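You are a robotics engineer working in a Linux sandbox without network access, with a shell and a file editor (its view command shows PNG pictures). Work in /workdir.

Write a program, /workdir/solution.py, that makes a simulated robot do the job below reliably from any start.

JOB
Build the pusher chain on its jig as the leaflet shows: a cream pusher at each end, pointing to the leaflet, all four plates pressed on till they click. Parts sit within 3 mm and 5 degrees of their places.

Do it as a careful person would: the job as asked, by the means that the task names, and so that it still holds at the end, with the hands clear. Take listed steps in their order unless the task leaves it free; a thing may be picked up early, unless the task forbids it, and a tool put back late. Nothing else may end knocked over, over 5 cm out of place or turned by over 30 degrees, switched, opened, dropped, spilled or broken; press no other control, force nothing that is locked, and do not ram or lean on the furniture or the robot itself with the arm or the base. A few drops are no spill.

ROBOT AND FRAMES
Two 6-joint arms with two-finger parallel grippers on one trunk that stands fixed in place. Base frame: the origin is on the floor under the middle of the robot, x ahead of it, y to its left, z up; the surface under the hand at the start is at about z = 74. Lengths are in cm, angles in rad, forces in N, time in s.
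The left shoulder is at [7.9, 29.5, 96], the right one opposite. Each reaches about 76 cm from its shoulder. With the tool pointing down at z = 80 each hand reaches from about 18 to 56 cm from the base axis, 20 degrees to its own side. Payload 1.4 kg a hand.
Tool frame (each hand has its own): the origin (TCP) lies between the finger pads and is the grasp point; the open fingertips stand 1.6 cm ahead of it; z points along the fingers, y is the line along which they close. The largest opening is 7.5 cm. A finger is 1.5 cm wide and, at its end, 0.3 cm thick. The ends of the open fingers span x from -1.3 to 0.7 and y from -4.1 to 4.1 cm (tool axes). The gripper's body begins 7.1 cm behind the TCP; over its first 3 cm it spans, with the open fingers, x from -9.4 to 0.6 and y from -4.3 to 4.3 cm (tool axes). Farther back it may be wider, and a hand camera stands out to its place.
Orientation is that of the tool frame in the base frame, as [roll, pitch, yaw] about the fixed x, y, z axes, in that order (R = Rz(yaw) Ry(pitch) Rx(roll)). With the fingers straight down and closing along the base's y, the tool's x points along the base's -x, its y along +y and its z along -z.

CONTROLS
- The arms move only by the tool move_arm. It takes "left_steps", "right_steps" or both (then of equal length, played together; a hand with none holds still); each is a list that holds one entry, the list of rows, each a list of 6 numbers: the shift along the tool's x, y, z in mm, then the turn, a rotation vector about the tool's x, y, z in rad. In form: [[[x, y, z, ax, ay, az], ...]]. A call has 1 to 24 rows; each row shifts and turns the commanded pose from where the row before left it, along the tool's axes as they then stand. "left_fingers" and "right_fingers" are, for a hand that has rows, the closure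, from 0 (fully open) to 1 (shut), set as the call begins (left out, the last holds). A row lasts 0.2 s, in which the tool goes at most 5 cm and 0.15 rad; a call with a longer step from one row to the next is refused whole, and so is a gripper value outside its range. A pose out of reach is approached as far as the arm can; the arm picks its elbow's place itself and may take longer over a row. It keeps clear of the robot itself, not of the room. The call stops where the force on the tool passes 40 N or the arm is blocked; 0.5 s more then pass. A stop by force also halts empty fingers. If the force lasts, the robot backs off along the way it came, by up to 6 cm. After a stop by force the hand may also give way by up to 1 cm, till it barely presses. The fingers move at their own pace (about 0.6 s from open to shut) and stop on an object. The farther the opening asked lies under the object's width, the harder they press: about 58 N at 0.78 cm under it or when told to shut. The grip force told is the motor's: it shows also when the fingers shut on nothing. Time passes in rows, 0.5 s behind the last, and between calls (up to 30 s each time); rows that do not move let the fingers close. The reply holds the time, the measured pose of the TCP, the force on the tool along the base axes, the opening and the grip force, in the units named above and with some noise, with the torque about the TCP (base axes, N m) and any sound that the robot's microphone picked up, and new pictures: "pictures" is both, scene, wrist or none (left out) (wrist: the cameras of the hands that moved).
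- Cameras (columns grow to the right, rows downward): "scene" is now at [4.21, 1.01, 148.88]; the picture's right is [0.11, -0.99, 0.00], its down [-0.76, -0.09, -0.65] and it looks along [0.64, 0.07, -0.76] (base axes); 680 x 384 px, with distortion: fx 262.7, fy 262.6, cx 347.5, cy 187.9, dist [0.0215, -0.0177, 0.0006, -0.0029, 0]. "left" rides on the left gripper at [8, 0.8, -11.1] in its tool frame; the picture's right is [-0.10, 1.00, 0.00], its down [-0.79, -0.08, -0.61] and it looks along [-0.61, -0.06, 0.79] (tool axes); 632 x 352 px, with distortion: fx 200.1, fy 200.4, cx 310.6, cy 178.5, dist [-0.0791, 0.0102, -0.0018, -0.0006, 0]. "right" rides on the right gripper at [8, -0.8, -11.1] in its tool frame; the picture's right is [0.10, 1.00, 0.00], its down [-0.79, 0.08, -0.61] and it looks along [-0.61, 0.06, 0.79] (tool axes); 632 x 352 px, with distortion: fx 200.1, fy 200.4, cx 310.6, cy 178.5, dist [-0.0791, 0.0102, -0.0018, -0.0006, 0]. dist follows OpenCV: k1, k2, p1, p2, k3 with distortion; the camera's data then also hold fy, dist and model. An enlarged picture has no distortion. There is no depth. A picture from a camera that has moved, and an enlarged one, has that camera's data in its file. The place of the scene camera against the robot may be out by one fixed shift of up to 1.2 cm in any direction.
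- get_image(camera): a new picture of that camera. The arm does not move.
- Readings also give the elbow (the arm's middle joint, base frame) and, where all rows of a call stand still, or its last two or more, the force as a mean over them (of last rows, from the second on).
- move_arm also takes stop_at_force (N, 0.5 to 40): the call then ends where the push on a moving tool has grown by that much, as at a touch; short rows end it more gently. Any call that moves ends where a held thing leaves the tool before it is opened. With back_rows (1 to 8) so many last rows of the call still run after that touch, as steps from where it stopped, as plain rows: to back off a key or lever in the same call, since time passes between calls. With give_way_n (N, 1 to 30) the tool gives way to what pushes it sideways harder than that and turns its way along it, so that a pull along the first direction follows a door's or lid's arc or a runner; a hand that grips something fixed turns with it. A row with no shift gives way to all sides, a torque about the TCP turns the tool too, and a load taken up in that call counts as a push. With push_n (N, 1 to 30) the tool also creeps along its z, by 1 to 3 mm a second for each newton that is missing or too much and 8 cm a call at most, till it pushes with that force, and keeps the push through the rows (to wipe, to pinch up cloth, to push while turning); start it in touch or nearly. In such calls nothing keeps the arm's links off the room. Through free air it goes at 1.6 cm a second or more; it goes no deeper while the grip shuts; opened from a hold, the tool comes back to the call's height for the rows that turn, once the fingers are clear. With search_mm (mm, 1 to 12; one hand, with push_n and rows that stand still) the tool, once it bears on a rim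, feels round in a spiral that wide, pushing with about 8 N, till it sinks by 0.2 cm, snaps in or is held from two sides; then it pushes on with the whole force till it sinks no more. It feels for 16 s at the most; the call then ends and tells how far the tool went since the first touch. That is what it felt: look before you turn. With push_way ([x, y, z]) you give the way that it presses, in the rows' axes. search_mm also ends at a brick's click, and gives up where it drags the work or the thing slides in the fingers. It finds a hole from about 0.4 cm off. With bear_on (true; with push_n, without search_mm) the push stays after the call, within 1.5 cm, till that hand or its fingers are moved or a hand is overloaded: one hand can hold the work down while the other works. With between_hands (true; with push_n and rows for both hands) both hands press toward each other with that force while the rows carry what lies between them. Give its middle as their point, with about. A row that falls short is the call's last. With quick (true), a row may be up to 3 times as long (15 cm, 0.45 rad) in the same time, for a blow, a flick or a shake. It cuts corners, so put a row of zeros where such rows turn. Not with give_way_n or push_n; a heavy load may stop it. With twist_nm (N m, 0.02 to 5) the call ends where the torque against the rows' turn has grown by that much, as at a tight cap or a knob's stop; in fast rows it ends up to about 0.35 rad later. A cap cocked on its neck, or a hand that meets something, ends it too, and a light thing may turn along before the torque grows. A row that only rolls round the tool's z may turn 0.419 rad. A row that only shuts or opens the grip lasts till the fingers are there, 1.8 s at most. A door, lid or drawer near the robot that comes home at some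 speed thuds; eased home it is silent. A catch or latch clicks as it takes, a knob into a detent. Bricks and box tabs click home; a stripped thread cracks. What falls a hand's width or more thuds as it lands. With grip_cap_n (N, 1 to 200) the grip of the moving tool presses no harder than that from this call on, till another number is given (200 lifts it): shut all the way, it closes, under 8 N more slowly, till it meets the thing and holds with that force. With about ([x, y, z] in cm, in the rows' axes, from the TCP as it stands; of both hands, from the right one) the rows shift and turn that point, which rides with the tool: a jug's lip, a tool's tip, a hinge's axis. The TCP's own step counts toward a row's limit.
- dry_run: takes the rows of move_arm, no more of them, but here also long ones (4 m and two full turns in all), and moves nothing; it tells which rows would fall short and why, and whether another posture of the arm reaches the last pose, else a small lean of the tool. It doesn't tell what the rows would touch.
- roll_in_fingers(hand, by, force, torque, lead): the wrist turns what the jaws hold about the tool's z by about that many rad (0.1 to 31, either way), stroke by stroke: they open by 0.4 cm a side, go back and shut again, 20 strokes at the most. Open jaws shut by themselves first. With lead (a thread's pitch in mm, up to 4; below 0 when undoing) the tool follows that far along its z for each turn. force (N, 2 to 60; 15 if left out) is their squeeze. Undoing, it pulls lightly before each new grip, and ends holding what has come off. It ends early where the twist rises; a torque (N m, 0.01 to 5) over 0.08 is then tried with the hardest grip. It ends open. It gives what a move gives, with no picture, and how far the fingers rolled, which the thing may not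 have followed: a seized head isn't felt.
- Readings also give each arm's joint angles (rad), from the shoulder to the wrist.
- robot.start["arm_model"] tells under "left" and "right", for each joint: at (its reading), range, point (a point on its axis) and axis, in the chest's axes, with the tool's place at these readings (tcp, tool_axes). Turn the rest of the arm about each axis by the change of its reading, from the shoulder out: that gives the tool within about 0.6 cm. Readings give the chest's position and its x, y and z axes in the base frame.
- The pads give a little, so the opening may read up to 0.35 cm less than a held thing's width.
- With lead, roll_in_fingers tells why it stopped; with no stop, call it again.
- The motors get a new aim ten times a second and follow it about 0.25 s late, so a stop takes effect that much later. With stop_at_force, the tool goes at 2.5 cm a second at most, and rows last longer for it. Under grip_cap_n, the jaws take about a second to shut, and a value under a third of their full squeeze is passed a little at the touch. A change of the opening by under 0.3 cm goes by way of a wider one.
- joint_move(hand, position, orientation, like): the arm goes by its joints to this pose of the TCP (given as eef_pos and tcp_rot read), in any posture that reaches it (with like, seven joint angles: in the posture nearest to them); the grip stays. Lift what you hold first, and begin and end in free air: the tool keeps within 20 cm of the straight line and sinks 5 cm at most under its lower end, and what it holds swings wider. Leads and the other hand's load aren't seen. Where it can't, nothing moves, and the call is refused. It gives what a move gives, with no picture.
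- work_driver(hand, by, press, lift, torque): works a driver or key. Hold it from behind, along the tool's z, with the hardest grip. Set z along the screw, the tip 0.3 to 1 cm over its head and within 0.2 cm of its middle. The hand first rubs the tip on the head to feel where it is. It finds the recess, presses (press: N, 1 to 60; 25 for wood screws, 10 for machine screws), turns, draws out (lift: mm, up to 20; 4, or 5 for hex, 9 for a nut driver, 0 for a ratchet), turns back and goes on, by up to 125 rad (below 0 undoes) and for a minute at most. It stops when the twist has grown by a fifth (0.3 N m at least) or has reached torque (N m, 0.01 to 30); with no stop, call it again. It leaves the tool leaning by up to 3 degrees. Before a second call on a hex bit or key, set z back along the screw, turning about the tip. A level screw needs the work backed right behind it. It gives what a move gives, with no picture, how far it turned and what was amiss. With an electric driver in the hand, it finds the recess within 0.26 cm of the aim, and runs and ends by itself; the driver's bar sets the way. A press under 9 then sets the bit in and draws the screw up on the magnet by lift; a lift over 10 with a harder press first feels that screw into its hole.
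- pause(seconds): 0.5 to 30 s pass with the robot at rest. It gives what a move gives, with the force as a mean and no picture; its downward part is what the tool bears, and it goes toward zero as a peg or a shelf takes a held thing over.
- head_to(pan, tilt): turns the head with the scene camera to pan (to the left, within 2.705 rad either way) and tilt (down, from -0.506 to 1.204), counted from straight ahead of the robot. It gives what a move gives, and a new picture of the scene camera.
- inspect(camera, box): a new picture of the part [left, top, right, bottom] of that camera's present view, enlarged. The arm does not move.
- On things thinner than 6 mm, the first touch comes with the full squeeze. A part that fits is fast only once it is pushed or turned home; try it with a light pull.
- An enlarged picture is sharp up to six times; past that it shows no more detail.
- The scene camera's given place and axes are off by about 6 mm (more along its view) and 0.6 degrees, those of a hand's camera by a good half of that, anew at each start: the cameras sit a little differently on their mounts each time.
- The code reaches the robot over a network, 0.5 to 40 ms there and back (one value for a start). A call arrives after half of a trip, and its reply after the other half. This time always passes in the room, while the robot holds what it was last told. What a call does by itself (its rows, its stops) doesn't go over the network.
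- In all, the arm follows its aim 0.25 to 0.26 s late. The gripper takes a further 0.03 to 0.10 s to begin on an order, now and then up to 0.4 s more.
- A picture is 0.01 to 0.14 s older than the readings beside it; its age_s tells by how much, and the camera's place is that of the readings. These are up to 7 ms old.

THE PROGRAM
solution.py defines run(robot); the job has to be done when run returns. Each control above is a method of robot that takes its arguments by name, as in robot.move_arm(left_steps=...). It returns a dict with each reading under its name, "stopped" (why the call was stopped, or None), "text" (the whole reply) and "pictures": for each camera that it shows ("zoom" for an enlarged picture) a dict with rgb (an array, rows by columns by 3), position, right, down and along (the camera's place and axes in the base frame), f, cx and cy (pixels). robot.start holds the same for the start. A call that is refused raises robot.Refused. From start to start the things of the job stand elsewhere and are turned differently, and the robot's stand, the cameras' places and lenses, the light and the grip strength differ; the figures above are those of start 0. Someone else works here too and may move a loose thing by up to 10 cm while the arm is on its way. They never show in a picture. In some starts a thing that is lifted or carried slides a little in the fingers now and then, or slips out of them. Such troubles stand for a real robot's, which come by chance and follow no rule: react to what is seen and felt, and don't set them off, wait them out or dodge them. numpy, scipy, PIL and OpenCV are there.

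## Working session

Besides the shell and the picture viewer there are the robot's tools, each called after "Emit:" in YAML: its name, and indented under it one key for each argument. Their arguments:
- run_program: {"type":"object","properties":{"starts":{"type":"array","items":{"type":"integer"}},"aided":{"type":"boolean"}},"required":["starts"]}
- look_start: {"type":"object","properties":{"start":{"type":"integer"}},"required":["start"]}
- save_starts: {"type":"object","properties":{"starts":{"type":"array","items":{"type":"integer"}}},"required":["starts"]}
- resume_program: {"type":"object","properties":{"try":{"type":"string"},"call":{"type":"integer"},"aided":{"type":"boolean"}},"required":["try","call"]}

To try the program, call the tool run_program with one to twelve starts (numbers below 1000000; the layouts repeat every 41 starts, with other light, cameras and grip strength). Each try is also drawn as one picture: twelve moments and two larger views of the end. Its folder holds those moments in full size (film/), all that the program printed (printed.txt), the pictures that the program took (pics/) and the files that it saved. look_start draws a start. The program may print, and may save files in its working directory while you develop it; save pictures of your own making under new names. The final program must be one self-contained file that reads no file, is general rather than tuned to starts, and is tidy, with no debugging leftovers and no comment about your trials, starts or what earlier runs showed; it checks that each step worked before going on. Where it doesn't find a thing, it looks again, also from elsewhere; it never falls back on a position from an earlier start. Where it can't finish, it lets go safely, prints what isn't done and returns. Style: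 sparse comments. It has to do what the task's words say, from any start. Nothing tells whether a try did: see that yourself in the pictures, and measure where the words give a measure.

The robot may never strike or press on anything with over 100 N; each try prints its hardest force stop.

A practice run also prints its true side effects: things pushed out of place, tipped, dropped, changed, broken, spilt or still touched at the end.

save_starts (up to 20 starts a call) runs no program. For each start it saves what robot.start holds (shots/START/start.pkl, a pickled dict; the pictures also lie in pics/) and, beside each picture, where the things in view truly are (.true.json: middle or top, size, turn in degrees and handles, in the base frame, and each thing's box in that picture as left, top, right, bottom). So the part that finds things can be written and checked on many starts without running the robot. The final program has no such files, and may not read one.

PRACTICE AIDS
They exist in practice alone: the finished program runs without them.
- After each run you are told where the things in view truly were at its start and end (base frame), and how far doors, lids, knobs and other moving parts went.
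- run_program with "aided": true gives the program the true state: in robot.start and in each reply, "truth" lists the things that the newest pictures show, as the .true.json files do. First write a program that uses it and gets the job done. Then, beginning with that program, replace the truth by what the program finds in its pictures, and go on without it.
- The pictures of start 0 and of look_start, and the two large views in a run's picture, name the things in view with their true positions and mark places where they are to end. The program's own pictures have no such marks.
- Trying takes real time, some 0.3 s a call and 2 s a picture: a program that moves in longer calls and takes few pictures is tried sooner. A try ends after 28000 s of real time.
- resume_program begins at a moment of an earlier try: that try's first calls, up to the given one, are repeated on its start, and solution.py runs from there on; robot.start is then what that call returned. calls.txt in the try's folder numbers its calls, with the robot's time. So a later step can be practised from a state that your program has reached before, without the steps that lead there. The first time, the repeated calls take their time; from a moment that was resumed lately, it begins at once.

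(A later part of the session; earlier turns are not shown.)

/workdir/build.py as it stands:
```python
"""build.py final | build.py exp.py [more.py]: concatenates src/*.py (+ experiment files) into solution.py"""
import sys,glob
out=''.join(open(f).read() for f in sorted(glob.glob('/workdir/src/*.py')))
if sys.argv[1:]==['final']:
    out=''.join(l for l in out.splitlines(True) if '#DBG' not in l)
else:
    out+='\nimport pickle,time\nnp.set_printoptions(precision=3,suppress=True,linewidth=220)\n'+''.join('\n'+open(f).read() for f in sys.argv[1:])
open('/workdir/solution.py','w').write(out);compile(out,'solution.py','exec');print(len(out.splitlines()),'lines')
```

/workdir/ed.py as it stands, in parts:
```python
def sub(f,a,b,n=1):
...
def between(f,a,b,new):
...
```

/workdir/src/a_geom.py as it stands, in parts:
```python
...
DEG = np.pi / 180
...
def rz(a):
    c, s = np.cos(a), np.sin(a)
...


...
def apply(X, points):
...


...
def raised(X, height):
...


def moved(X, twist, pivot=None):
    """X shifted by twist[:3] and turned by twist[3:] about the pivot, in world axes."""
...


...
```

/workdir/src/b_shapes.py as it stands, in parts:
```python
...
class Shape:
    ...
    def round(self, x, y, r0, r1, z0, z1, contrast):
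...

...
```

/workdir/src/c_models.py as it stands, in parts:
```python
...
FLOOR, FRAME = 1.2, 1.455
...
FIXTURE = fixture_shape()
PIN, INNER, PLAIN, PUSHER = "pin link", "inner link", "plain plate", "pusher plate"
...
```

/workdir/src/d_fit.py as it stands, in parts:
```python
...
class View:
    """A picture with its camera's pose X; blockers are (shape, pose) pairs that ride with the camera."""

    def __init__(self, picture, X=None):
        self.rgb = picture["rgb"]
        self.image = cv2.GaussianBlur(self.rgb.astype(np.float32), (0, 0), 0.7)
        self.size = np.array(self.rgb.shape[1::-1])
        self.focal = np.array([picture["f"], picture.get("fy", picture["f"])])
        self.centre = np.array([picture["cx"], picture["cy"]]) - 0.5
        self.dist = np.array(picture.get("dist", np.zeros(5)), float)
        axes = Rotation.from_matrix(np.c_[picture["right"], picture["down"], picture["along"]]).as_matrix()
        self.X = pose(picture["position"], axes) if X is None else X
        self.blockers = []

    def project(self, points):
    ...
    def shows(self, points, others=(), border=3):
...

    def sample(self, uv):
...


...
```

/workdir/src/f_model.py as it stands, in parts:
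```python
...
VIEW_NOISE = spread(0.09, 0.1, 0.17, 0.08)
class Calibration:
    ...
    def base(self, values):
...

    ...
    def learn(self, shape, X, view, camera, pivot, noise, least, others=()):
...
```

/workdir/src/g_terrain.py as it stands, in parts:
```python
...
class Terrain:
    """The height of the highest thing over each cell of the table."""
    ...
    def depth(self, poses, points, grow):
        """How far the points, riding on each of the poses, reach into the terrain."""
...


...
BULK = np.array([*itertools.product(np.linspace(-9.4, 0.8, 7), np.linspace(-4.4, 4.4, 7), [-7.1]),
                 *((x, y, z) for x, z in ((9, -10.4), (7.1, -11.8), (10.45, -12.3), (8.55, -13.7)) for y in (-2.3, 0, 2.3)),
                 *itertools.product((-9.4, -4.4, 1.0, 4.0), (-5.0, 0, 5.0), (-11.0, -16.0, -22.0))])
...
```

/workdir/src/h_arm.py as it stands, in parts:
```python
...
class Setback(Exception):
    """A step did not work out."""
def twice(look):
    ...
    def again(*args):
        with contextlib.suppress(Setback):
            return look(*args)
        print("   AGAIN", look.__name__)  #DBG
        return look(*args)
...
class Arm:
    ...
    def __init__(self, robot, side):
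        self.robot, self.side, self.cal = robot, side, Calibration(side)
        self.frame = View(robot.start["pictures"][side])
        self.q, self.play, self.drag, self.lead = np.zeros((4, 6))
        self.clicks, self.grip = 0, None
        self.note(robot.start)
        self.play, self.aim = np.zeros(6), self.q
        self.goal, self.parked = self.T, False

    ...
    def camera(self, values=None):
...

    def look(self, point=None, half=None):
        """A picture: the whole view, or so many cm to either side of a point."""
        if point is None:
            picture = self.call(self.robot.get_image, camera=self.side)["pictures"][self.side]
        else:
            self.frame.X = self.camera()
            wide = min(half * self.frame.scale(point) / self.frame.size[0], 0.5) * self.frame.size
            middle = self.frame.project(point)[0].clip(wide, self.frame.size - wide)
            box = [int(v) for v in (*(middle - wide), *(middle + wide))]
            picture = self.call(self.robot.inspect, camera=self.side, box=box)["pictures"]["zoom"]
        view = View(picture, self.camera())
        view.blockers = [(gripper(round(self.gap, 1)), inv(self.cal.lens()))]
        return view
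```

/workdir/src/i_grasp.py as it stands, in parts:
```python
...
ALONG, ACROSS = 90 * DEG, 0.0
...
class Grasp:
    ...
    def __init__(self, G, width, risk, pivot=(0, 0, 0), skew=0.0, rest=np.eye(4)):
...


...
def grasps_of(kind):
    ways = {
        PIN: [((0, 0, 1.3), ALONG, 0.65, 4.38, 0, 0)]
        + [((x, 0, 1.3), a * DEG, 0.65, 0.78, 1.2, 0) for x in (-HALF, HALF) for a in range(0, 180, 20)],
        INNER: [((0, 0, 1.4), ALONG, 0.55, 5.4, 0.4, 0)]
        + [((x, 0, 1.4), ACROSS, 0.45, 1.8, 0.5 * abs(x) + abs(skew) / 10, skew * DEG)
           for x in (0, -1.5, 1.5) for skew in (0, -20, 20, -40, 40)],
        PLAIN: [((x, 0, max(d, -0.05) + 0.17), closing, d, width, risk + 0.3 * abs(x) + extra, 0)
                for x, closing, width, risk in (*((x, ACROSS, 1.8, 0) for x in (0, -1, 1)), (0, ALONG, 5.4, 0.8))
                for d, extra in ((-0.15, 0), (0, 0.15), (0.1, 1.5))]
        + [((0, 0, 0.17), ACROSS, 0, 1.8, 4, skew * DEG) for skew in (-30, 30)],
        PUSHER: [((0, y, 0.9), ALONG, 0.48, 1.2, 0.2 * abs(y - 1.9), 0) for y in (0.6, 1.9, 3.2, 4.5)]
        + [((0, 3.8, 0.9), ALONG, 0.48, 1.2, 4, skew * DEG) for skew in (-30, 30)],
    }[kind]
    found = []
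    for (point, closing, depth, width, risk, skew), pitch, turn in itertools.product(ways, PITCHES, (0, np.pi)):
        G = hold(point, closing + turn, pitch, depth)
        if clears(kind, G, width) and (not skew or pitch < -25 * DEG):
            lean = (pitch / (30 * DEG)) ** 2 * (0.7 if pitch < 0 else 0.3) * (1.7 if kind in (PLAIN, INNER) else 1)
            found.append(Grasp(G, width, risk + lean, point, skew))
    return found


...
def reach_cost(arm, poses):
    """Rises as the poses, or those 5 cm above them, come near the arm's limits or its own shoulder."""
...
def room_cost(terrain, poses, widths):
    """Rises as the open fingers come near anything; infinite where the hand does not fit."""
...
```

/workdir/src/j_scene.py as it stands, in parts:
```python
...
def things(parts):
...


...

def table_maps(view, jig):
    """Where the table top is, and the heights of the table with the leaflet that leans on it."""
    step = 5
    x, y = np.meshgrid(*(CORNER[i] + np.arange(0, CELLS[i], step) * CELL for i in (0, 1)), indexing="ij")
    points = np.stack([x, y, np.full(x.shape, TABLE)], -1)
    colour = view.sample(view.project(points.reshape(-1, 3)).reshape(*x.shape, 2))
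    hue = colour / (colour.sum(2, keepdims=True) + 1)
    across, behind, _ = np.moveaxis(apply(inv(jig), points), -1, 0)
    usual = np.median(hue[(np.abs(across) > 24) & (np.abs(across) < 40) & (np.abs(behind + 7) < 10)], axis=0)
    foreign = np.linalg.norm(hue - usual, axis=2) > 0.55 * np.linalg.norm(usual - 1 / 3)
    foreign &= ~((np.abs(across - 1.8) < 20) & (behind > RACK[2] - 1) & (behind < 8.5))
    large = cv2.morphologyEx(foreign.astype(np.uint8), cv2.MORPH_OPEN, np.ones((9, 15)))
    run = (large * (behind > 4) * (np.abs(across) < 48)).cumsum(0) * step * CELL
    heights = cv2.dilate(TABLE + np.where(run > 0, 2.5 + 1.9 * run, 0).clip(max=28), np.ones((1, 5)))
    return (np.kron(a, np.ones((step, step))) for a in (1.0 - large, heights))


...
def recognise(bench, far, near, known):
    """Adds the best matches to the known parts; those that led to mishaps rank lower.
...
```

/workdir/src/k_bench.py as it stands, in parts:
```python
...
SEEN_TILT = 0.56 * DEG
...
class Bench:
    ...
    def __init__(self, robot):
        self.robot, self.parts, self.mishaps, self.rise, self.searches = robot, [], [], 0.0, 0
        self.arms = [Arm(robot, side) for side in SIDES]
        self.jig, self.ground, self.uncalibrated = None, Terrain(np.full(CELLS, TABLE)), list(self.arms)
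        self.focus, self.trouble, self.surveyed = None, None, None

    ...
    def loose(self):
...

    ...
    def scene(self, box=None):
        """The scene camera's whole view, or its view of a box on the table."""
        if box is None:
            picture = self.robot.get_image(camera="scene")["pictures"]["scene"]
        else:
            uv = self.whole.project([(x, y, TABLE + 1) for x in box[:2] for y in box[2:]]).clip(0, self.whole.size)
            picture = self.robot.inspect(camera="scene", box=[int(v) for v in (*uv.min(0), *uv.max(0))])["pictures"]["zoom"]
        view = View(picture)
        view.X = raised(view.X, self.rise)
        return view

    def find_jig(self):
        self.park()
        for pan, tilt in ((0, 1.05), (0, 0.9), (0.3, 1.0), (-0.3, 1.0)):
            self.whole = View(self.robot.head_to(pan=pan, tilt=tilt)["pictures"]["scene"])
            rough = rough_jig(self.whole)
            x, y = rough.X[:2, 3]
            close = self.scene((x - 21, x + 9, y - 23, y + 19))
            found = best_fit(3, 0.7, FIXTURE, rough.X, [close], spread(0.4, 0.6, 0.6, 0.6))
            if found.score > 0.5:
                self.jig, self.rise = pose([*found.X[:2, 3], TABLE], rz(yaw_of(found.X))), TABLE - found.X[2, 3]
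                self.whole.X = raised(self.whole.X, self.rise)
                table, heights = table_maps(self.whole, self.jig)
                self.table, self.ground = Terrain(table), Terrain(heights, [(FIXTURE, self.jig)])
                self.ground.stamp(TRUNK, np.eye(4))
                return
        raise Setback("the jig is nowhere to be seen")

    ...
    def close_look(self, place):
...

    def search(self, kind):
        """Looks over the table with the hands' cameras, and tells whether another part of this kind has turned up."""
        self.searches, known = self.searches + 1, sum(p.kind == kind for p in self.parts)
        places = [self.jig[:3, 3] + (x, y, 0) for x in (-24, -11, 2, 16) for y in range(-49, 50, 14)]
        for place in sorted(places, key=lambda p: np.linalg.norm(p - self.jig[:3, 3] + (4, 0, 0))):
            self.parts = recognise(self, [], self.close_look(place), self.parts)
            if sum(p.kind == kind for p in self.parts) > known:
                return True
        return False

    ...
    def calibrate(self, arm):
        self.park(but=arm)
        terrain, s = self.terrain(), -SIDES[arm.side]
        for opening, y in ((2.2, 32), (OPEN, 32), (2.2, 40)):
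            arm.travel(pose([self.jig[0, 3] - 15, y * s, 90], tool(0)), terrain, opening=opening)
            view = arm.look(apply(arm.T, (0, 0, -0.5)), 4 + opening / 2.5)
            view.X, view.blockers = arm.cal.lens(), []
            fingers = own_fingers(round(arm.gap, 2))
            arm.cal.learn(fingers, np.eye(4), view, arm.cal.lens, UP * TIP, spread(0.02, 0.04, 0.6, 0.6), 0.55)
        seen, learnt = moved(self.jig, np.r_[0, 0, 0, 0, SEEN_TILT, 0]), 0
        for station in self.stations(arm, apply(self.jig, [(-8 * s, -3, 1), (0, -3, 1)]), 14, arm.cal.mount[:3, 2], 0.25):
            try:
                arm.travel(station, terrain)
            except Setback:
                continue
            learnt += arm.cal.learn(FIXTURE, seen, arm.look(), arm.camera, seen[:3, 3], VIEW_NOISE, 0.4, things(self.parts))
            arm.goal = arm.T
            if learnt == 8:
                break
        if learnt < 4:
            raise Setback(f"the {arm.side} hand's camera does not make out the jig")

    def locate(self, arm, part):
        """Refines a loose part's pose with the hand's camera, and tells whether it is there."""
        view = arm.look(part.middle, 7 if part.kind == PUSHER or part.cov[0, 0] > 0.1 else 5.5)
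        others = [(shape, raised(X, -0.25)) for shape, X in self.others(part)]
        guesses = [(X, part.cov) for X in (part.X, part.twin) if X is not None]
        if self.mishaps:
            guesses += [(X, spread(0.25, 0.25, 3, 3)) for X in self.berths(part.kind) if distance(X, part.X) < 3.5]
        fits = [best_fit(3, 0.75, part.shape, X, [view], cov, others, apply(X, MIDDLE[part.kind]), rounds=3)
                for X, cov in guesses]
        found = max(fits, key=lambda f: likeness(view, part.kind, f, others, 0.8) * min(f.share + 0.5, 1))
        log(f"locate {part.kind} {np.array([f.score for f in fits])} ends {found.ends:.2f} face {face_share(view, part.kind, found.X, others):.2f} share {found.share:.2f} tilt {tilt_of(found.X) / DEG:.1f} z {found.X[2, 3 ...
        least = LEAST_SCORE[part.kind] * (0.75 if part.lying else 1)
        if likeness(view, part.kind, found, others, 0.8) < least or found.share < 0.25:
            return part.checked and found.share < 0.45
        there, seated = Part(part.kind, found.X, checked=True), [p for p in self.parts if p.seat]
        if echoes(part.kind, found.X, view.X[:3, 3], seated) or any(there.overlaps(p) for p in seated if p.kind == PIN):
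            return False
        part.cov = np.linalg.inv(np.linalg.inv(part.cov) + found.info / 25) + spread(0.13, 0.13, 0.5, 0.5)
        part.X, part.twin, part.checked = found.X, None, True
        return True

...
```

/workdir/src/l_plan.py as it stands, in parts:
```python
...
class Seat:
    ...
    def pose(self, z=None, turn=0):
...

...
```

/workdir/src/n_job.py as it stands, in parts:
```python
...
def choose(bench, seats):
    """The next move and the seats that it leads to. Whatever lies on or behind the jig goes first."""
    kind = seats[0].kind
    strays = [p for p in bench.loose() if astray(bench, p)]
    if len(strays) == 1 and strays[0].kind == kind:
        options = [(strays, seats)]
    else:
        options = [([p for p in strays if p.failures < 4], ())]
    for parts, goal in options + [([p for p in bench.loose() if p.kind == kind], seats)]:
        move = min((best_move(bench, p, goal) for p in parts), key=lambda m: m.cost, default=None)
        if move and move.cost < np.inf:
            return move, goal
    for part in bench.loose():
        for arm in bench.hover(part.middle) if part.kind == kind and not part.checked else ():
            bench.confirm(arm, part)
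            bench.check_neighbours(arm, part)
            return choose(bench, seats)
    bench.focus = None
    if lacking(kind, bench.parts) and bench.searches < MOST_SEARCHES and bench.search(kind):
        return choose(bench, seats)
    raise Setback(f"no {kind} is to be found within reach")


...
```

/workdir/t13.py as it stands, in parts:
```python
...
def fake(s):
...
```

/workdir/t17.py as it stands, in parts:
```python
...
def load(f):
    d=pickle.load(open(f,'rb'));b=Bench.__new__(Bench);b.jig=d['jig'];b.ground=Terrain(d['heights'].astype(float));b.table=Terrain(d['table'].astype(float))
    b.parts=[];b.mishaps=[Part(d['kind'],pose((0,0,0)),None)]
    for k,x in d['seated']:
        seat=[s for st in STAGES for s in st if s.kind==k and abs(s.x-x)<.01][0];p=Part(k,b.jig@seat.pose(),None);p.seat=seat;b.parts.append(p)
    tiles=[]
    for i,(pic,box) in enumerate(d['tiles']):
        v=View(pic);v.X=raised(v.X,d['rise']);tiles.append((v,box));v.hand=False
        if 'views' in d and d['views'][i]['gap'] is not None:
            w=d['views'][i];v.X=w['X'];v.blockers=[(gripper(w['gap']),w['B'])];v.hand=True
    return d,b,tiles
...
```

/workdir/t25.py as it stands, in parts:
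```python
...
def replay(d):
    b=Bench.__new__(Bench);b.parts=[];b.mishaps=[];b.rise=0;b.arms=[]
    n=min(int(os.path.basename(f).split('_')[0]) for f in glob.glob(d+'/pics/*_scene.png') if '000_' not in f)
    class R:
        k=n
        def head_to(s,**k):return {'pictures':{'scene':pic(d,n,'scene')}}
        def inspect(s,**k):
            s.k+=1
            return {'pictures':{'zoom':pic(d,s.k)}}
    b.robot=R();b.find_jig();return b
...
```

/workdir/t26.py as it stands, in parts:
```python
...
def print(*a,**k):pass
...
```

```bash
cd /workdir && diff -r bak/src_c10a src | cut -c1-200; grep -E '^\S*\s*==|slide |Setback|part inner|locate inner' runs/025_start129/log.txt | cut -c1-170 | head -40; cat t24.py
```

```text
diff -r bak/src_c10a/i_grasp.py src/i_grasp.py
85,88c85,94
<     """Poses of the shut fingertips on top of a plate."""
<     top = BAR_TOP if kind == PUSHER else PLATE
<     return [Grasp(hold((0, 0, top), closing * DEG, pitch, top), 0.0, (pitch / 0.5) ** 2)
<             for closing, pitch in itertools.product(range(0, 360, 90), PITCHES)]
---
>     """Poses of the shut fingertips on top of a part. Leaning sideways, they reach farther than any grasp."""
>     top, found = {INNER: INNER_TOP, PUSHER: BAR_TOP}.get(kind, PLATE), []
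>     leans = [(pitch, 0) for pitch in (15, 0, -15, -30, -45)] + [(0, roll) for roll in (-55, -45, -30, 30, 45, 55)]
>     for yaw, (pitch, roll) in itertools.product(range(0, 360, 30), leans):
>         R = tool(yaw * DEG, pitch * DEG, roll * DEG)
>         tips = finger_points(0.0) @ R.T
>         G = pose(UP * top - tips[tips[:, 2] < tips[:, 2].min() + 0.01].mean(0), R)
>         if clears(kind, raised(G, 0.3), -SLACK):
>             found.append(Grasp(G, 0.0, (pitch ** 2 + roll ** 2) / 45 ** 2))
>     return found
diff -r bak/src_c10a/l_plan.py src/l_plan.py
5c5,6
< DETOUR, SLIDE = 1.5, 3.5
---
> DETOUR = 1.5
> SLIDE = {PLAIN: 3.3, PIN: 4.5, INNER: 4.0, PUSHER: 4.5}
99c100
<     """Moves that draw a flat plate over level ground, under the shut fingertips."""
---
>     """Moves that draw a part over level ground under the shut fingertips, which bear behind its middle lest it tip."""
103c104
<     for way, length in itertools.product(range(8), (1.5, 3.0)):
---
>     for way, length in itertools.product(range(8), (1.5, 3.0, 6.0)):
106,110c107,113
<         floor = terrain.under(apply(path[-1], points), 0.3)
<         if terrain.depth(path[1:], points, -0.1).max() < 0.3 and np.abs(floor - part.X[2, 3]).max() < 0.3:
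<             costs = risk + np.mean([[grasp_costs(arm, X @ G, width, terrain) for arm in bench.arms] for X in path[::6]], 0)
<             a, g = np.unravel_index(costs.argmin(), costs.shape)
<             yield Move(part, SLIDE + costs[a, g] + whims[way], bench.arms[a], touches[g], path[-1])
---
>         end, rear = apply(path[-1], points), pose(-0.4 * heading @ part.X[:3, :3] * (part.kind == INNER))
>         level = np.abs(terrain.under(end, 0.3) - part.X[2, 3]).max() < 0.3 and bench.table.under(end, -1.0).all()
>         if level and terrain.depth(path[1:], points, -0.1).max() < 0.3:
>             costs = np.max([[grasp_costs(arm, X @ rear @ G, width, terrain) for arm in bench.arms] for X in path[::3]], 0)
>             a, g = np.unravel_index(np.argmin(costs + risk), costs.shape)
>             cost = SLIDE[part.kind] + costs[a, g] + risk[g] + 0.1 * length + whims[way]
>             yield Move(part, cost, bench.arms[a], Grasp(rear @ G[g], 0.0, risk[g]), path[-1])
114c117
<     """The part's own next move, a slide that makes room round it, or the move of a neighbour which is in its way."""
---
>     """The part's own next move, a slide to where it is easier to grasp, or the move of a neighbour which is in its way."""
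124,126c127,128
<     flat = part.kind == PLAIN and tilt_of(part.X) < 4 * DEG
<     for move in slides(bench, part) if flat and best.cost > SLIDE + DETOUR else ():
<         if move.cost < best.cost:
---
>     for move in slides(bench, part) if tilt_of(part.X) < 4 * DEG and best.cost > SLIDE[part.kind] + 2 else ():
>         if move.cost + 1 < best.cost:
diff -r bak/src_c10a/m_work.py src/m_work.py
127c127
<     """Draws a plate along under the shut fingertips; where it ends up is then looked for anew."""
---
>     """Draws a part along under the shut fingertips; where it ends up is then looked for anew."""
242,243c242,244
<     touches, terrain = touches_of(part.kind), bench.terrain(part)
<     local = seat.pose(seat.release) @ np.array([t.G for t in touches])
---
>     top, terrain = BAR_TOP if part.kind == PUSHER else PLATE, bench.terrain(part)
>     ways = list(itertools.product(np.arange(4) * 90 * DEG, PITCHES))
>     local = seat.pose(seat.release) @ np.array([hold((0, 0, top), closing, pitch, top) for closing, pitch in ways])
245c246
<     cost = reach_cost(arm, poses) + [t.risk for t in touches]
---
>     cost = reach_cost(arm, poses) + [(pitch / 0.5) ** 2 for _, pitch in ways]
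  part inner link [36.53 -0.52 74.04] tilt 2 score 0.83
  part inner link [67.83 -6.05 74.04] tilt 2 score 0.81
  part inner link [ 45.29 -38.66  74.  ] tilt 2 score 0.80
  part inner link [ 66.45 -43.65  74.07] tilt 2 score 0.79
  part inner link [36.53 -0.52 74.03] tilt 2 score 0.83
  part inner link [ 45.28 -38.66  74.  ] tilt 2 score 0.80
  part inner link [67.83 -6.05 74.04] tilt 2 score 0.80
  part inner link [ 66.45 -43.65  74.07] tilt 2 score 0.77
== pusher plate [56.67  6.33] right w1.2/1.2 pitch 44 to [ 62.06 -22.55  74.  ] cost 3.3
[6] locate inner link [0.91] ends 0.99 face 1.00 share 0.57 tilt 0.7 z 73.91 d [-3.15 -0.92 -1.28  1.55  0.08  0.4 ]
Setback: no hand can get at one inner link
  part inner link [36.54 -0.51 74.01] tilt 2 score 0.83
  part inner link [ 45.28 -38.66  74.01] tilt 2 score 0.80
  part inner link [ 66.45 -43.65  74.07] tilt 2 score 0.79
  part inner link [67.83 -6.04 74.04] tilt 2 score 0.71
== pusher plate [ 62.21 -22.57] right w1.2/1.2 pitch 29 to [ 60.05 -22.41  74.  ] cost 2.3
[11] locate inner link [0.92] ends 0.99 face 1.00 share 0.59 tilt 0.7 z 73.92 d [-3.74 -1.31 -1.26  1.32  0.17  0.35]
Setback: no hand can get at one inner link
  part inner link [36.53 -0.52 74.03] tilt 2 score 0.83
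  part inner link [ 45.28 -38.66  74.  ] tilt 2 score 0.81
  part inner link [ 66.45 -43.65  74.07] tilt 2 score 0.79
  part inner link [67.83 -6.04 74.04] tilt 2 score 0.65
[12] locate inner link [0.89] ends 0.97 face 1.00 share 0.56 tilt 0.8 z 73.93 d [-2.76 -2.23 -1.11  1.31  0.27  0.4 ]
Setback: no hand can get at one inner link
  part inner link [36.54 -0.51 74.02] tilt 2 score 0.83
  part inner link [ 45.29 -38.67  74.  ] tilt 2 score 0.80
  part inner link [ 66.46 -43.66  74.07] tilt 2 score 0.79
  part inner link [67.83 -6.05 74.04] tilt 2 score 0.59
[13] locate inner link [0.9] ends 0.98 face 1.00 share 0.60 tilt 0.7 z 73.93 d [-2.7  -2.29 -1.16  1.6   0.03  0.33]
Setback: no hand can get at one inner link
  part inner link [36.53 -0.52 74.03] tilt 2 score 0.83
  part inner link [ 45.29 -38.67  74.  ] tilt 2 score 0.80
  part inner link [ 66.45 -43.65  74.07] tilt 2 score 0.79
  part inner link [67.83 -6.05 74.04] tilt 2 score 0.53
== pin link [41.22 23.37] left w4.38/4.38 pitch 23 to -10.8 cost 0.8
== pin link [53.76 24.48] left w4.38/4.38 pitch 23 to -3.6 cost 1.2
== pin link [55.32 36.08] left w4.38/4.38 pitch 38 to 3.6 cost 2.2
== pin link [37.37 40.95] left w4.38/4.38 pitch 15 to [49.86  1.51 74.  ] cost 3.3
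== pin link [49.64  1.35] right w4.38/4.38 pitch 23 to 10.8 cost 1.3
  part inner link [36.53 -0.52 74.03] tilt 2 score 0.83
exec(open('t13.py').read().split("if __name__")[0])
b=fake(6);print(b.jig[:2,3]);kind=dict(i=INNER,p=PIN)[sys.argv[1]]
b.parts=[]
for y in (-5.6,-40) if kind==INNER else (8,45):
  for yaw in (11,50,80,110,150):
    out=[]
    for x in (66,67,68,69,70,71,72) if abs(y)<20 else (68,70,72,74,76,78):
        p=Part(kind,pose((x,y,74),rz(yaw*DEG)),checked=True);b.parts=[p];t=Terrain(b.ground.heights);b.arms[0].cal.values[16]=b.arms[1].cal.values[16]=-2
        if t.depth(p.X,surface_points(kind),0)>.1:out.append('   #  ');continue
        m=best_move(b,p,());out.append(f'{m.cost:5.1f}{"s" if m.arm and not m.grasp.width else " "}')
    print(y,f'{yaw:4d}',*out,flush=True)
```

```bash
cd /workdir && python t24.py i > /tmp/before.txt; cat > /tmp/e.py <<'EOF'
from ed import *
sub('d_fit.py','''    def __init__(self, picture, X=None):
        self.rgb = picture["rgb"]
        self.image = cv2.GaussianBlur(self.rgb.astype(np.float32), (0, 0), 0.7)''','''    def __init__(self, picture, X=None, white=1.0):
        self.rgb = picture["rgb"]
        self.image = cv2.GaussianBlur((self.rgb / white).astype(np.float32), (0, 0), 0.7)''')
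sub('h_arm.py','''        self.clicks, self.grip = 0, None''','''        self.clicks, self.grip, self.white = 0, None, 1.0''')
sub('h_arm.py','View(picture, self.camera())','View(picture, self.camera(), self.white)')
sub('j_scene.py','''def table_maps(view, jig):''','''def white_of(views, jig):
    """The colour in which a camera shows white, judged by the jig's dark, slightly bluish base."""
    points = apply(jig, [(x, y, FLOOR) for x in np.linspace(-13, 17, 40) for y in (2.4, 3, 3.6)])
    colours = np.concatenate([view.sample(view.project(points)[None])[0][view.shows(points)] for view in views])
    colour = np.median(colours, axis=0) / (0.97, 1, 1.03)
    return colour / colour.mean()


def table_maps(view, jig):''')
sub('k_bench.py','''        self.focus, self.trouble, self.surveyed = None, None, None''','''        self.focus, self.trouble, self.surveyed, self.white = None, None, None, 1.0''')
sub('k_bench.py','''        view = View(picture)
''','''        view = View(picture, white=self.white)
''')
sub('k_bench.py','''                self.whole.X = raised(self.whole.X, self.rise)
''','''                self.white = white_of([close], found.X)
                print("white", self.white)  #DBG
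                self.whole = self.scene()
''')
sub('k_bench.py','''        seen, learnt = moved(self.jig, np.r_[0, 0, 0, 0, SEEN_TILT, 0]), 0''','''        seen, views = moved(self.jig, np.r_[0, 0, 0, 0, SEEN_TILT, 0]), []''')
between('k_bench.py','''            learnt += arm.cal.learn(''','''    def locate(''','''            view = arm.look()
            if arm.cal.learn(FIXTURE, seen, view, arm.camera, seen[:3, 3], VIEW_NOISE, 0.4, things(self.parts)):
                view.X = arm.camera()
                views.append(view)
            arm.goal = arm.T
            if len(views) == 8:
                break
        if len(views) < 4:
            raise Setback(f"the {arm.side} hand's camera does not make out the jig")
        arm.white = white_of(views, seen)
        print("white", arm.side, arm.white, [white_of([v], seen)[0].round(2) for v in views])  #DBG

''')
sub('k_bench.py','''            self.parts = recognise(self, [], self.close_look(place), self.parts)
''','''            with contextlib.suppress(Setback):
                self.parts = recognise(self, [], self.close_look(place), self.parts)
''')
sub('n_job.py','''        return choose(bench, seats)
    raise Setback(f"no {kind}''','''        return choose(bench, seats)
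    bench.focus = min((p for p in bench.loose() if p.kind == kind), key=lambda p: p.failures, default=None)
    raise Setback(f"no {kind}''')
sub('i_grasp.py','''           for x in (0, -1.5, 1.5) for skew in (0, -20, 20, -40, 40)],''','''           for x in (0, -1.5, 1.5) for skew in (0, -20, 20, -40, 40)]
        + [((x, 0, 1.6), ACROSS, 0.9, 1.8, 2.5 + abs(skew) / 10, skew * DEG) for x in (-2.2, 2.2) for skew in (0, -20, 20)],''')
sub('l_plan.py','PIN: 4.5, INNER: 4.0, PUSHER: 4.5','PUSHER: 4.5, PIN: 7.0, INNER: 8.0')
EOF
PYTHONPATH=. python /tmp/e.py; cat ed.py; python t24.py i > /tmp/after.txt; paste /tmp/before.txt /tmp/after.txt; grep -n "self.scene()" src/*.py; sed -n '/def find_jig/,/raise Setback/p' src/k_bench.py
```

```text
def sub(f,a,b,n=1):
    s=open('/workdir/src/'+f).read();assert a in s,(f,a);open('/workdir/src/'+f,'w').write(s.replace(a,b) if n==0 else s.replace(a,b,n))
def between(f,a,b,new):
    s=open('/workdir/src/'+f).read();i=s.index(a);j=s.index(b,i) if b else len(s);open('/workdir/src/'+f,'w').write(s[:i]+new+s[j:])
[56.618  1.326]	[56.618  1.326]
-5.6   11   6.1   10.1s   8.7   11.1s  11.3s   inf    inf 	-5.6   11   6.1   14.1s   7.4   15.1s  15.3s  23.8s   inf 
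-5.6   50  12.6    9.9   12.9s  14.0s  16.7s   inf    inf 	-5.6   50  12.5    9.9   10.3   18.0s  20.7s   inf    inf 
-5.6   80  13.8s  13.2s  18.8s   inf    inf    inf    inf 	-5.6   80  17.8s  17.2s  22.8s   inf    inf    inf    inf 
-5.6  110  15.5s  10.5s  10.9s  11.6s   inf    inf    inf 	-5.6  110  19.5s  14.5s  14.9s  15.6s   inf    inf    inf 
-5.6  150  12.5   14.2s  14.8s  15.4s  16.8s   inf    inf 	-5.6  150  12.5   18.2s  18.8s  19.4s  20.8s   inf    inf 
-40   11   4.4    5.3    9.5s  10.5s  11.7s   inf 	-40   11   4.4    5.3    9.6   14.5s  15.8s   inf 
-40   50   6.5    9.5s  10.4s  12.6s  17.6s   inf 	-40   50   6.5   10.6   14.4s  16.6s  21.6s   inf 
-40   80   4.7    5.7    9.7s  10.8s  12.7s   inf 	-40   80   4.6    5.7   13.8s  14.8s  16.7s   inf 
-40  110   5.3    9.5s  10.4s  11.4s  19.2s   inf 	-40  110   5.3   12.2   14.4s  15.4s  23.2s   inf 
-40  150   4.4    5.4    9.7s  10.5s  11.9s   inf 	-40  150   4.4    5.4    9.7   14.5s  15.9s   inf 
src/k_bench.py:88:                self.whole = self.scene()
    def find_jig(self):
        self.park()
        for pan, tilt in ((0, 1.05), (0, 0.9), (0.3, 1.0), (-0.3, 1.0)):
            self.whole = View(self.robot.head_to(pan=pan, tilt=tilt)["pictures"]["scene"])
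            rough = rough_jig(self.whole)
            x, y = rough.X[:2, 3]
            close = self.scene((x - 21, x + 9, y - 23, y + 19))
            found = best_fit(3, 0.7, FIXTURE, rough.X, [close], spread(0.4, 0.6, 0.6, 0.6))
            if found.score > 0.5:
                self.jig, self.rise = pose([*found.X[:2, 3], TABLE], rz(yaw_of(found.X))), TABLE - found.X[2, 3]
                self.white = white_of([close], found.X)
                print("white", self.white)  #DBG
                self.whole = self.scene()
                table, heights = table_maps(self.whole, self.jig)
                self.table, self.ground = Terrain(table), Terrain(heights, [(FIXTURE, self.jig)])
                self.ground.stamp(TRUNK, np.eye(4))
                return
        raise Setback("the jig is nowhere to be seen")
```

```bash
cd /workdir && cat > /tmp/t.py <<'EOF'
exec(open('t13.py').read().split("if __name__")[0])
b=fake(6);b.parts=[];arm=b.arms[1];arm.cal.values[16]=-2;t=Terrain(b.ground.heights)
gs=[g for g in grasps_of(INNER) if g.width==1.8 and g.G[2,2]>-.82]
for x in (66,66.5,67,67.5,68,68.5,69):
    X=pose((x,-5.6,74),rz(11*DEG));P=X@np.array([g.start for g in gs]);r=reach_cost(arm,P);room=room_cost(t,P,np.array([g.span for g in gs]));bulk=t.depth(P,BULK,1.0)
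    print(x,[(round(g.G[0,3],1),round(g.G[2,3],1),int(np.arccos(-g.G[2,2])/DEG),g.span,round(a,1),round(c,1),round(d,2)) for g,a,c,d in zip(gs,r,room,bulk) if a<np.inf and g.span<2])
print(BULK.min(0),BULK.max(0),len(BULK))
EOF
python /tmp/t.py | sed 's/np.float64//g'; cat src/c_gripper.py src/g_terrain.py
```

```text
66 [((-0.6), (2.1), 45, (1.8), (1.8), (0.0), (-1.86)), ((-2.1), (2.1), 45, (1.8), (0.1), (inf), (-2.82)), ((-2.8), (2.5), 45, (1.8), (0.0), (inf), (-3.27))]
66.5 [((-0.6), (2.1), 45, (1.8), (4.2), (0.0), (-1.86)), ((-2.1), (2.1), 45, (1.8), (0.2), (inf), (-1.86)), ((-2.8), (2.5), 45, (1.8), (0.1), (inf), (-3.27))]
67 [((-2.1), (2.1), 45, (1.8), (0.4), (inf), (-1.86)), ((-2.8), (2.5), 45, (1.8), (0.2), (inf), (-3.27))]
67.5 [((-2.1), (2.1), 45, (1.8), (1.4), (0.0), (-1.86)), ((-2.8), (2.5), 45, (1.8), (0.3), (2.0), (-2.31))]
68 [((-2.1), (2.1), 45, (1.8), (3.6), (0.0), (-1.86)), ((-2.8), (2.5), 45, (1.8), (0.5), (0.0), (-2.31))]
68.5 [((-2.8), (2.5), 45, (1.8), (2.4), (0.0), (-2.31))]
69 []
[ -9.4  -5.  -22. ] [10.45  5.   -7.1 ] 97


TIP = 1.6
TIP_FRONT, TIP_BACK = 0.69, -0.49


def finger_section(z, gap):
    """Inner and outer y and the back edge's x of a finger at z along the tool."""
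    outer = np.interp(-z, [-TIP, 1.17, 6.0], [0.265, 0.75, 2.75])
    back = np.interp(-z, [-TIP, 2.0, 3.8, 4.5, 5.2], [TIP_BACK, -3.44, -5.75, -7.0, -9.4])
    return gap / 2 + 0.018 * (TIP - z), gap / 2 + outer, back


@functools.cache
def gripper(gap):
    """The gripper in its tool frame, with the finger edges that its own camera sees."""
    shape = Shape(0.15)
    for s in (1, -1):
        def corner(z, outer, back):
            section = finger_section(z, gap)
            return np.array([section[2] if back else TIP_FRONT, s * section[outer], z])

        for ends in itertools.pairwise((TIP, -1.17, -4.0, -5.2, -7.5)):
            shape.solids.append(Solid([corner(*key) for key in itertools.product(ends, (0, 1), (0, 1))]))
        pad = np.array([0, -0.02 * s, 0])
        for a, b, inward in ((corner(1.2, 1, 0), corner(-0.75, 1, 0), (0, -s, 0)),
                             (corner(-1.55, 1, 0), corner(-3.6, 1, 0), (0, -s, 0)),
                             (corner(1.3, 0, 1) + pad, corner(-2, 0, 1), (0, s, 0)),
                             (corner(TIP, 0, 1) + (0.2, 0, 0), corner(TIP, 0, 0) - (0.25, 0, 0), (0, s, 0))):
            shape.line([a, b], lambda t: 0 * t + inward, DARK)
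        end = [[TIP_FRONT, s * (gap / 2 + y), TIP] for y in (0.1, 0.16)]
        shape.line(end, lambda t: 0 * t + (-1, 0, -1), DARK, step=0.01)
    shape.solids.append(prism(rect(-9.4, 0.8, -4.4, 4.4), -15, -7.1))
    return shape


def own_fingers(gap):
    """The gripper's edges alone, so that no finger hides them."""
    shape = Shape(0.15)
    shape.edges = gripper(gap).edges
    return shape


# ---------------------------------------------------------------- heights over the table

CELL, CORNER, CELLS = 0.1, np.array([5.0, -70.0]), np.array([850, 1400])
TRUNK = prism(rect(0, 16.3, -43.5, 43.5), 0, 86.5)


class Terrain:
    """The height of the highest thing over each cell of the table."""

    def __init__(self, heights, things=()):
        self.heights, self.grown = heights.copy(), {}
        for shape, X in things:
            for solid in shape.solids:
                self.stamp(solid, X)

    def stamp(self, solid, X):
        corners = apply(X, solid.points)[:, :2]
        low, high = self.cells(corners.min(0)), self.cells(corners.max(0)) + 1
        x, y = np.meshgrid(*(CORNER[i] + np.arange(low[i], high[i]) * CELL for i in (0, 1)), indexing="ij")
        planes = solid.planes @ inv(X)
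        lean = np.where(np.abs(planes[:, 2]) < 1e-6, 1e-6, planes[:, 2])
        z = -(x[..., None] * planes[:, 0] + y[..., None] * planes[:, 1] + planes[:, 3]) / lean
        top, bottom = z[..., lean > 0].min(2), z[..., lean < 0].max(2)
        patch = self.heights[low[0]:high[0], low[1]:high[1]]
        patch[top >= bottom] = np.maximum(patch, top)[top >= bottom]

    @staticmethod
    def cells(points):
        return np.rint((points[..., :2] - CORNER) / CELL).astype(int).clip(0, CELLS - 1)

    def under(self, points, grow=0.0):
        """The highest height within grow of each point; the lowest for a negative grow."""
        if grow not in self.grown:
            size = 2 * round(abs(grow) / CELL) + 1
            kernel = cv2.getStructuringElement(cv2.MORPH_ELLIPSE if size < 22 else cv2.MORPH_RECT, (size, size))
            self.grown[grow] = (cv2.dilate if grow > 0 else cv2.erode)(self.heights, kernel)
        at = self.cells(points)
        return self.grown[grow][at[..., 0], at[..., 1]]

    def depth(self, poses, points, grow):
        """How far the points, riding on each of the poses, reach into the terrain."""
        world = points @ poses[..., :3, :3].swapaxes(-1, -2) + poses[..., None, :3, 3]
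        return (self.under(world, grow) - world[..., 2]).max(-1)


@functools.cache
def finger_points(gap):
    points = []
    for z in np.r_[np.arange(TIP, -3.9, -0.3), np.arange(-4.05, -5.3, -0.19), -6.2]:
        inner, outer, back = finger_section(z, gap)
        across = np.linspace(back, TIP_FRONT, int((TIP_FRONT - back) / 0.5) + 2 if z > -3 else 2)
        points += [(x, outer, z) for x in across] + [(x, inner, z) for x in (across if z == TIP else across[[0, -1]])]
        points += [(back, y, z) for y in np.linspace(inner, outer, int((outer - inner) / 0.55) + 2)[1:-1]]
    return np.r_[points, np.multiply(points, (1, -1, 1))]


BULK = np.array([*itertools.product(np.linspace(-9.4, 0.8, 7), np.linspace(-4.4, 4.4, 7), [-7.1]),
                 *((x, y, z) for x, z in ((9, -10.4), (7.1, -11.8), (10.45, -12.3), (8.55, -13.7)) for y in (-2.3, 0, 2.3)),
                 *itertools.product((-9.4, -4.4, 1.0, 4.0), (-5.0, 0, 5.0), (-11.0, -16.0, -22.0))])


@functools.cache
def surface_points(kind):
    """Points along the edges of a part's bodies."""
    points = []
    for solid in SHAPES[kind].solids:
        for ring in np.split(solid.points, 2):
            closed = np.r_[ring, ring[:1]]
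            run = np.r_[0, np.linalg.norm(np.diff(closed, axis=0), axis=1).cumsum()]
            points.append(np.stack([np.interp(np.arange(0, run[-1], 0.45), run, c) for c in closed.T], 1))
    return np.concatenate(points)
```

```bash
cd /workdir && cat > /tmp/e.py <<'EOF'
from ed import *
sub('i_grasp.py','''        INNER: [((0, 0, 1.4), ALONG, 0.55, 5.4, 0.4, 0)]''','''        INNER: [((0, 0, 1.4), ALONG, 0.55, 5.4, 0.4, 0)]''')
sub('i_grasp.py','''        + [((x, 0, 1.6), ACROSS, 0.9, 1.8, 2.5 + abs(skew) / 10, skew * DEG) for x in (-2.2, 2.2) for skew in (0, -20, 20)],''','''        + [((x, 0, 1.6), ACROSS, 1.0, 1.8, 1.5 + 0.5 * abs(x) + abs(skew) / 10, skew * DEG)
           for x in (0, -0.8, 0.8, -1.5, 1.5, -2.2, 2.2) for skew in (0, -20, 20)],''')
EOF
PYTHONPATH=. python /tmp/e.py; python /tmp/t.py | sed 's/np.float64//g'; time python t24.py i
```

```text
66 [((-0.6), (2.1), 45, (1.8), (1.8), (0.0), (-1.86)), ((-2.1), (2.1), 45, (1.8), (0.1), (inf), (-2.82)), ((-0.6), (2.6), 45, (1.8), (1.8), (0.0), (-2.41)), ((-1.4), (2.6), 45, (1.8), (0.3), (1.5), (-2.41)), ((-2.1), (2.6), 45, (1.8), (0.1), (inf), (-3.37)), ((-2.8), (2.6), 45, (1.8), (0.0), (inf), (-3.37))]
66.5 [((-0.6), (2.1), 45, (1.8), (4.2), (0.0), (-1.86)), ((-2.1), (2.1), 45, (1.8), (0.2), (inf), (-1.86)), ((-0.6), (2.6), 45, (1.8), (4.1), (0.0), (-2.41)), ((-1.4), (2.6), 45, (1.8), (0.5), (0.0), (-2.41)), ((-2.1), (2.6), 45, (1.8), (0.2), (inf), (-2.41)), ((-2.8), (2.6), 45, (1.8), (0.1), (inf), (-3.37))]
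67 [((-2.1), (2.1), 45, (1.8), (0.4), (inf), (-1.86)), ((-1.4), (2.6), 45, (1.8), (2.4), (0.0), (-2.41)), ((-2.1), (2.6), 45, (1.8), (0.4), (0.3), (-2.41)), ((-2.8), (2.6), 45, (1.8), (0.2), (inf), (-3.37))]
67.5 [((-2.1), (2.1), 45, (1.8), (1.4), (0.0), (-1.86)), ((-2.1), (2.6), 45, (1.8), (1.4), (0.0), (-2.41)), ((-2.8), (2.6), 45, (1.8), (0.3), (1.5), (-2.41))]
68 [((-2.1), (2.1), 45, (1.8), (3.6), (0.0), (-1.86)), ((-2.1), (2.6), 45, (1.8), (3.6), (0.0), (-2.41)), ((-2.8), (2.6), 45, (1.8), (0.5), (0.0), (-2.41))]
68.5 [((-2.8), (2.6), 45, (1.8), (2.4), (0.0), (-2.41))]
69 []
[ -9.4  -5.  -22. ] [10.45  5.   -7.1 ] 97
[56.618  1.326]
-5.6   11   6.1    7.3    7.5   15.1s  15.3s  24.0s   inf 
-5.6   50  10.7    9.9   10.4   18.0s  20.6s   inf    inf 
-5.6   80  17.8s  17.2s  22.8s   inf    inf    inf    inf 
-5.6  110  19.5s  14.5s  14.9s  15.6s   inf    inf    inf 
-5.6  150  12.5   18.2s  18.8s  19.4s  20.8s   inf    inf 
-40   11   4.4    5.4    9.7   14.5s  15.8s   inf 
-40   50   6.5   10.6   14.4s  16.6s  21.7s   inf 
-40   80   4.7    5.7   13.7s  14.8s  16.7s   inf 
-40  110   5.3   12.2   14.4s  15.4s  23.2s   inf 
-40  150   4.4    5.4    9.9   14.5s  15.9s   inf 
real	2m42.954s
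user	2m27.048s
sys	0m14.953s
```

```bash
cd /workdir && python build.py final && python lint.py; python build.py xlib.py && python t25.py 026 133 1068 2>&1 | tail -9; cat xlib.py | head -40
```

```text
2110 lines
long []
prints ['print("Setback:", setback)', 'print("Not done: " + ", ".join(missing) if missing else "The chain is built, and']
2169 lines
  File "/workdir/t25.py", line 17, in replay
    b.robot=R();b.find_jig();return b
                ~~~~~~~~~~^^
  File "/workdir/src/k_bench.py", line 82, in find_jig
    close = self.scene((x - 21, x + 9, y - 23, y + 19))
  File "/workdir/src/k_bench.py", line 72, in scene
    view = View(picture, white=self.white)
                               ^^^^^^^^^^
AttributeError: 'Bench' object has no attribute 'white'. Did you mean: 'whole'?
import os
LOGN=[0];TRUTH={}
def draw(view,items,others=()):
    im=view.rgb[:,:,::-1].copy()
    for shape,X in items:
        rows=shape.visible(apply(inv(X),view.X[:3,3]));P=apply(X,rows[:,:3]);P=P[view.shows(P,others)]
        for u in view.project(P): cv2.circle(im,tuple(np.rint(u*8).astype(int)),6,(0,0,255),-1,cv2.LINE_AA,3)
    return im
def log(msg,view=None,items=(),others=()):
    if view is not None:
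        LOGN[0]+=1;msg=f'[{LOGN[0]}] '+msg;cv2.imwrite(f'v{LOGN[0]:03d}.jpg',draw(view,items,others))
    open('log.txt','a').write(msg+'\n')
def print(*a,**k):
    log(' '.join(str(x) for x in a))
def report_parts(b):
    for p in b.parts:
        if not p.seat: log(f'  part {p.kind} {p.X[:3,3]} tilt {tilt_of(p.X)/DEG:.0f} score {p.score:.2f}')
np.set_printoptions(precision=2)
def state(grip,jig,seat,turn,tag):
    D=inv(jig@seat.pose(None,0))@grip.X@pose(R=rz(turn));a=grip.arm
    log(f'  {tag}: at {D[:3,3]*10} rot {rotvec(D[:3,:3])/DEG} F {a.force} gap {a.gap}')
_run=run
def run(robot):
    try:_run(robot)
    except Exception:
        import traceback;log('CRASH '+traceback.format_exc());raise
```

```bash
cd /workdir && sed -i 's/b.rise=0;b.arms=\[\]/b.rise=0;b.arms=[];b.white=1.0/; s/        def inspect(s,\*\*k):/        def get_image(s,**k):return s.head_to()\n        def inspect(s,**k):/' t25.py && sed -i 's/b.parts=\[\];b.mishaps=\[Part/b.white=1.0;b.parts=[];b.mishaps=[Part/' t17.py && python t25.py 026 133 1068 2>&1 | tail -9
```

```text
white [1.113 0.993 0.894]
[52.818  7.053 74.   ] 0.9461842219126737
   pusher plate [0.94] next 0.34
[42.816 12.942 74.775] tilt 7 score 0.94 [0.939 0.975 1.    0.961]
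[37.433 10.285 75.44 ] tilt 14 score 0.40 [0.402 0.611 0.714 0.963]
[37.366  9.412 76.696] tilt 27 score 0.39 [0.395 0.605 0.714 0.996]
[35.647  9.046 76.591] tilt 21 score 0.34 [0.338 0.489 0.857 1.   ]
[34.033  8.996 76.386] tilt 29 score 0.24 [0.297 0.24  0.643 0.975]
```

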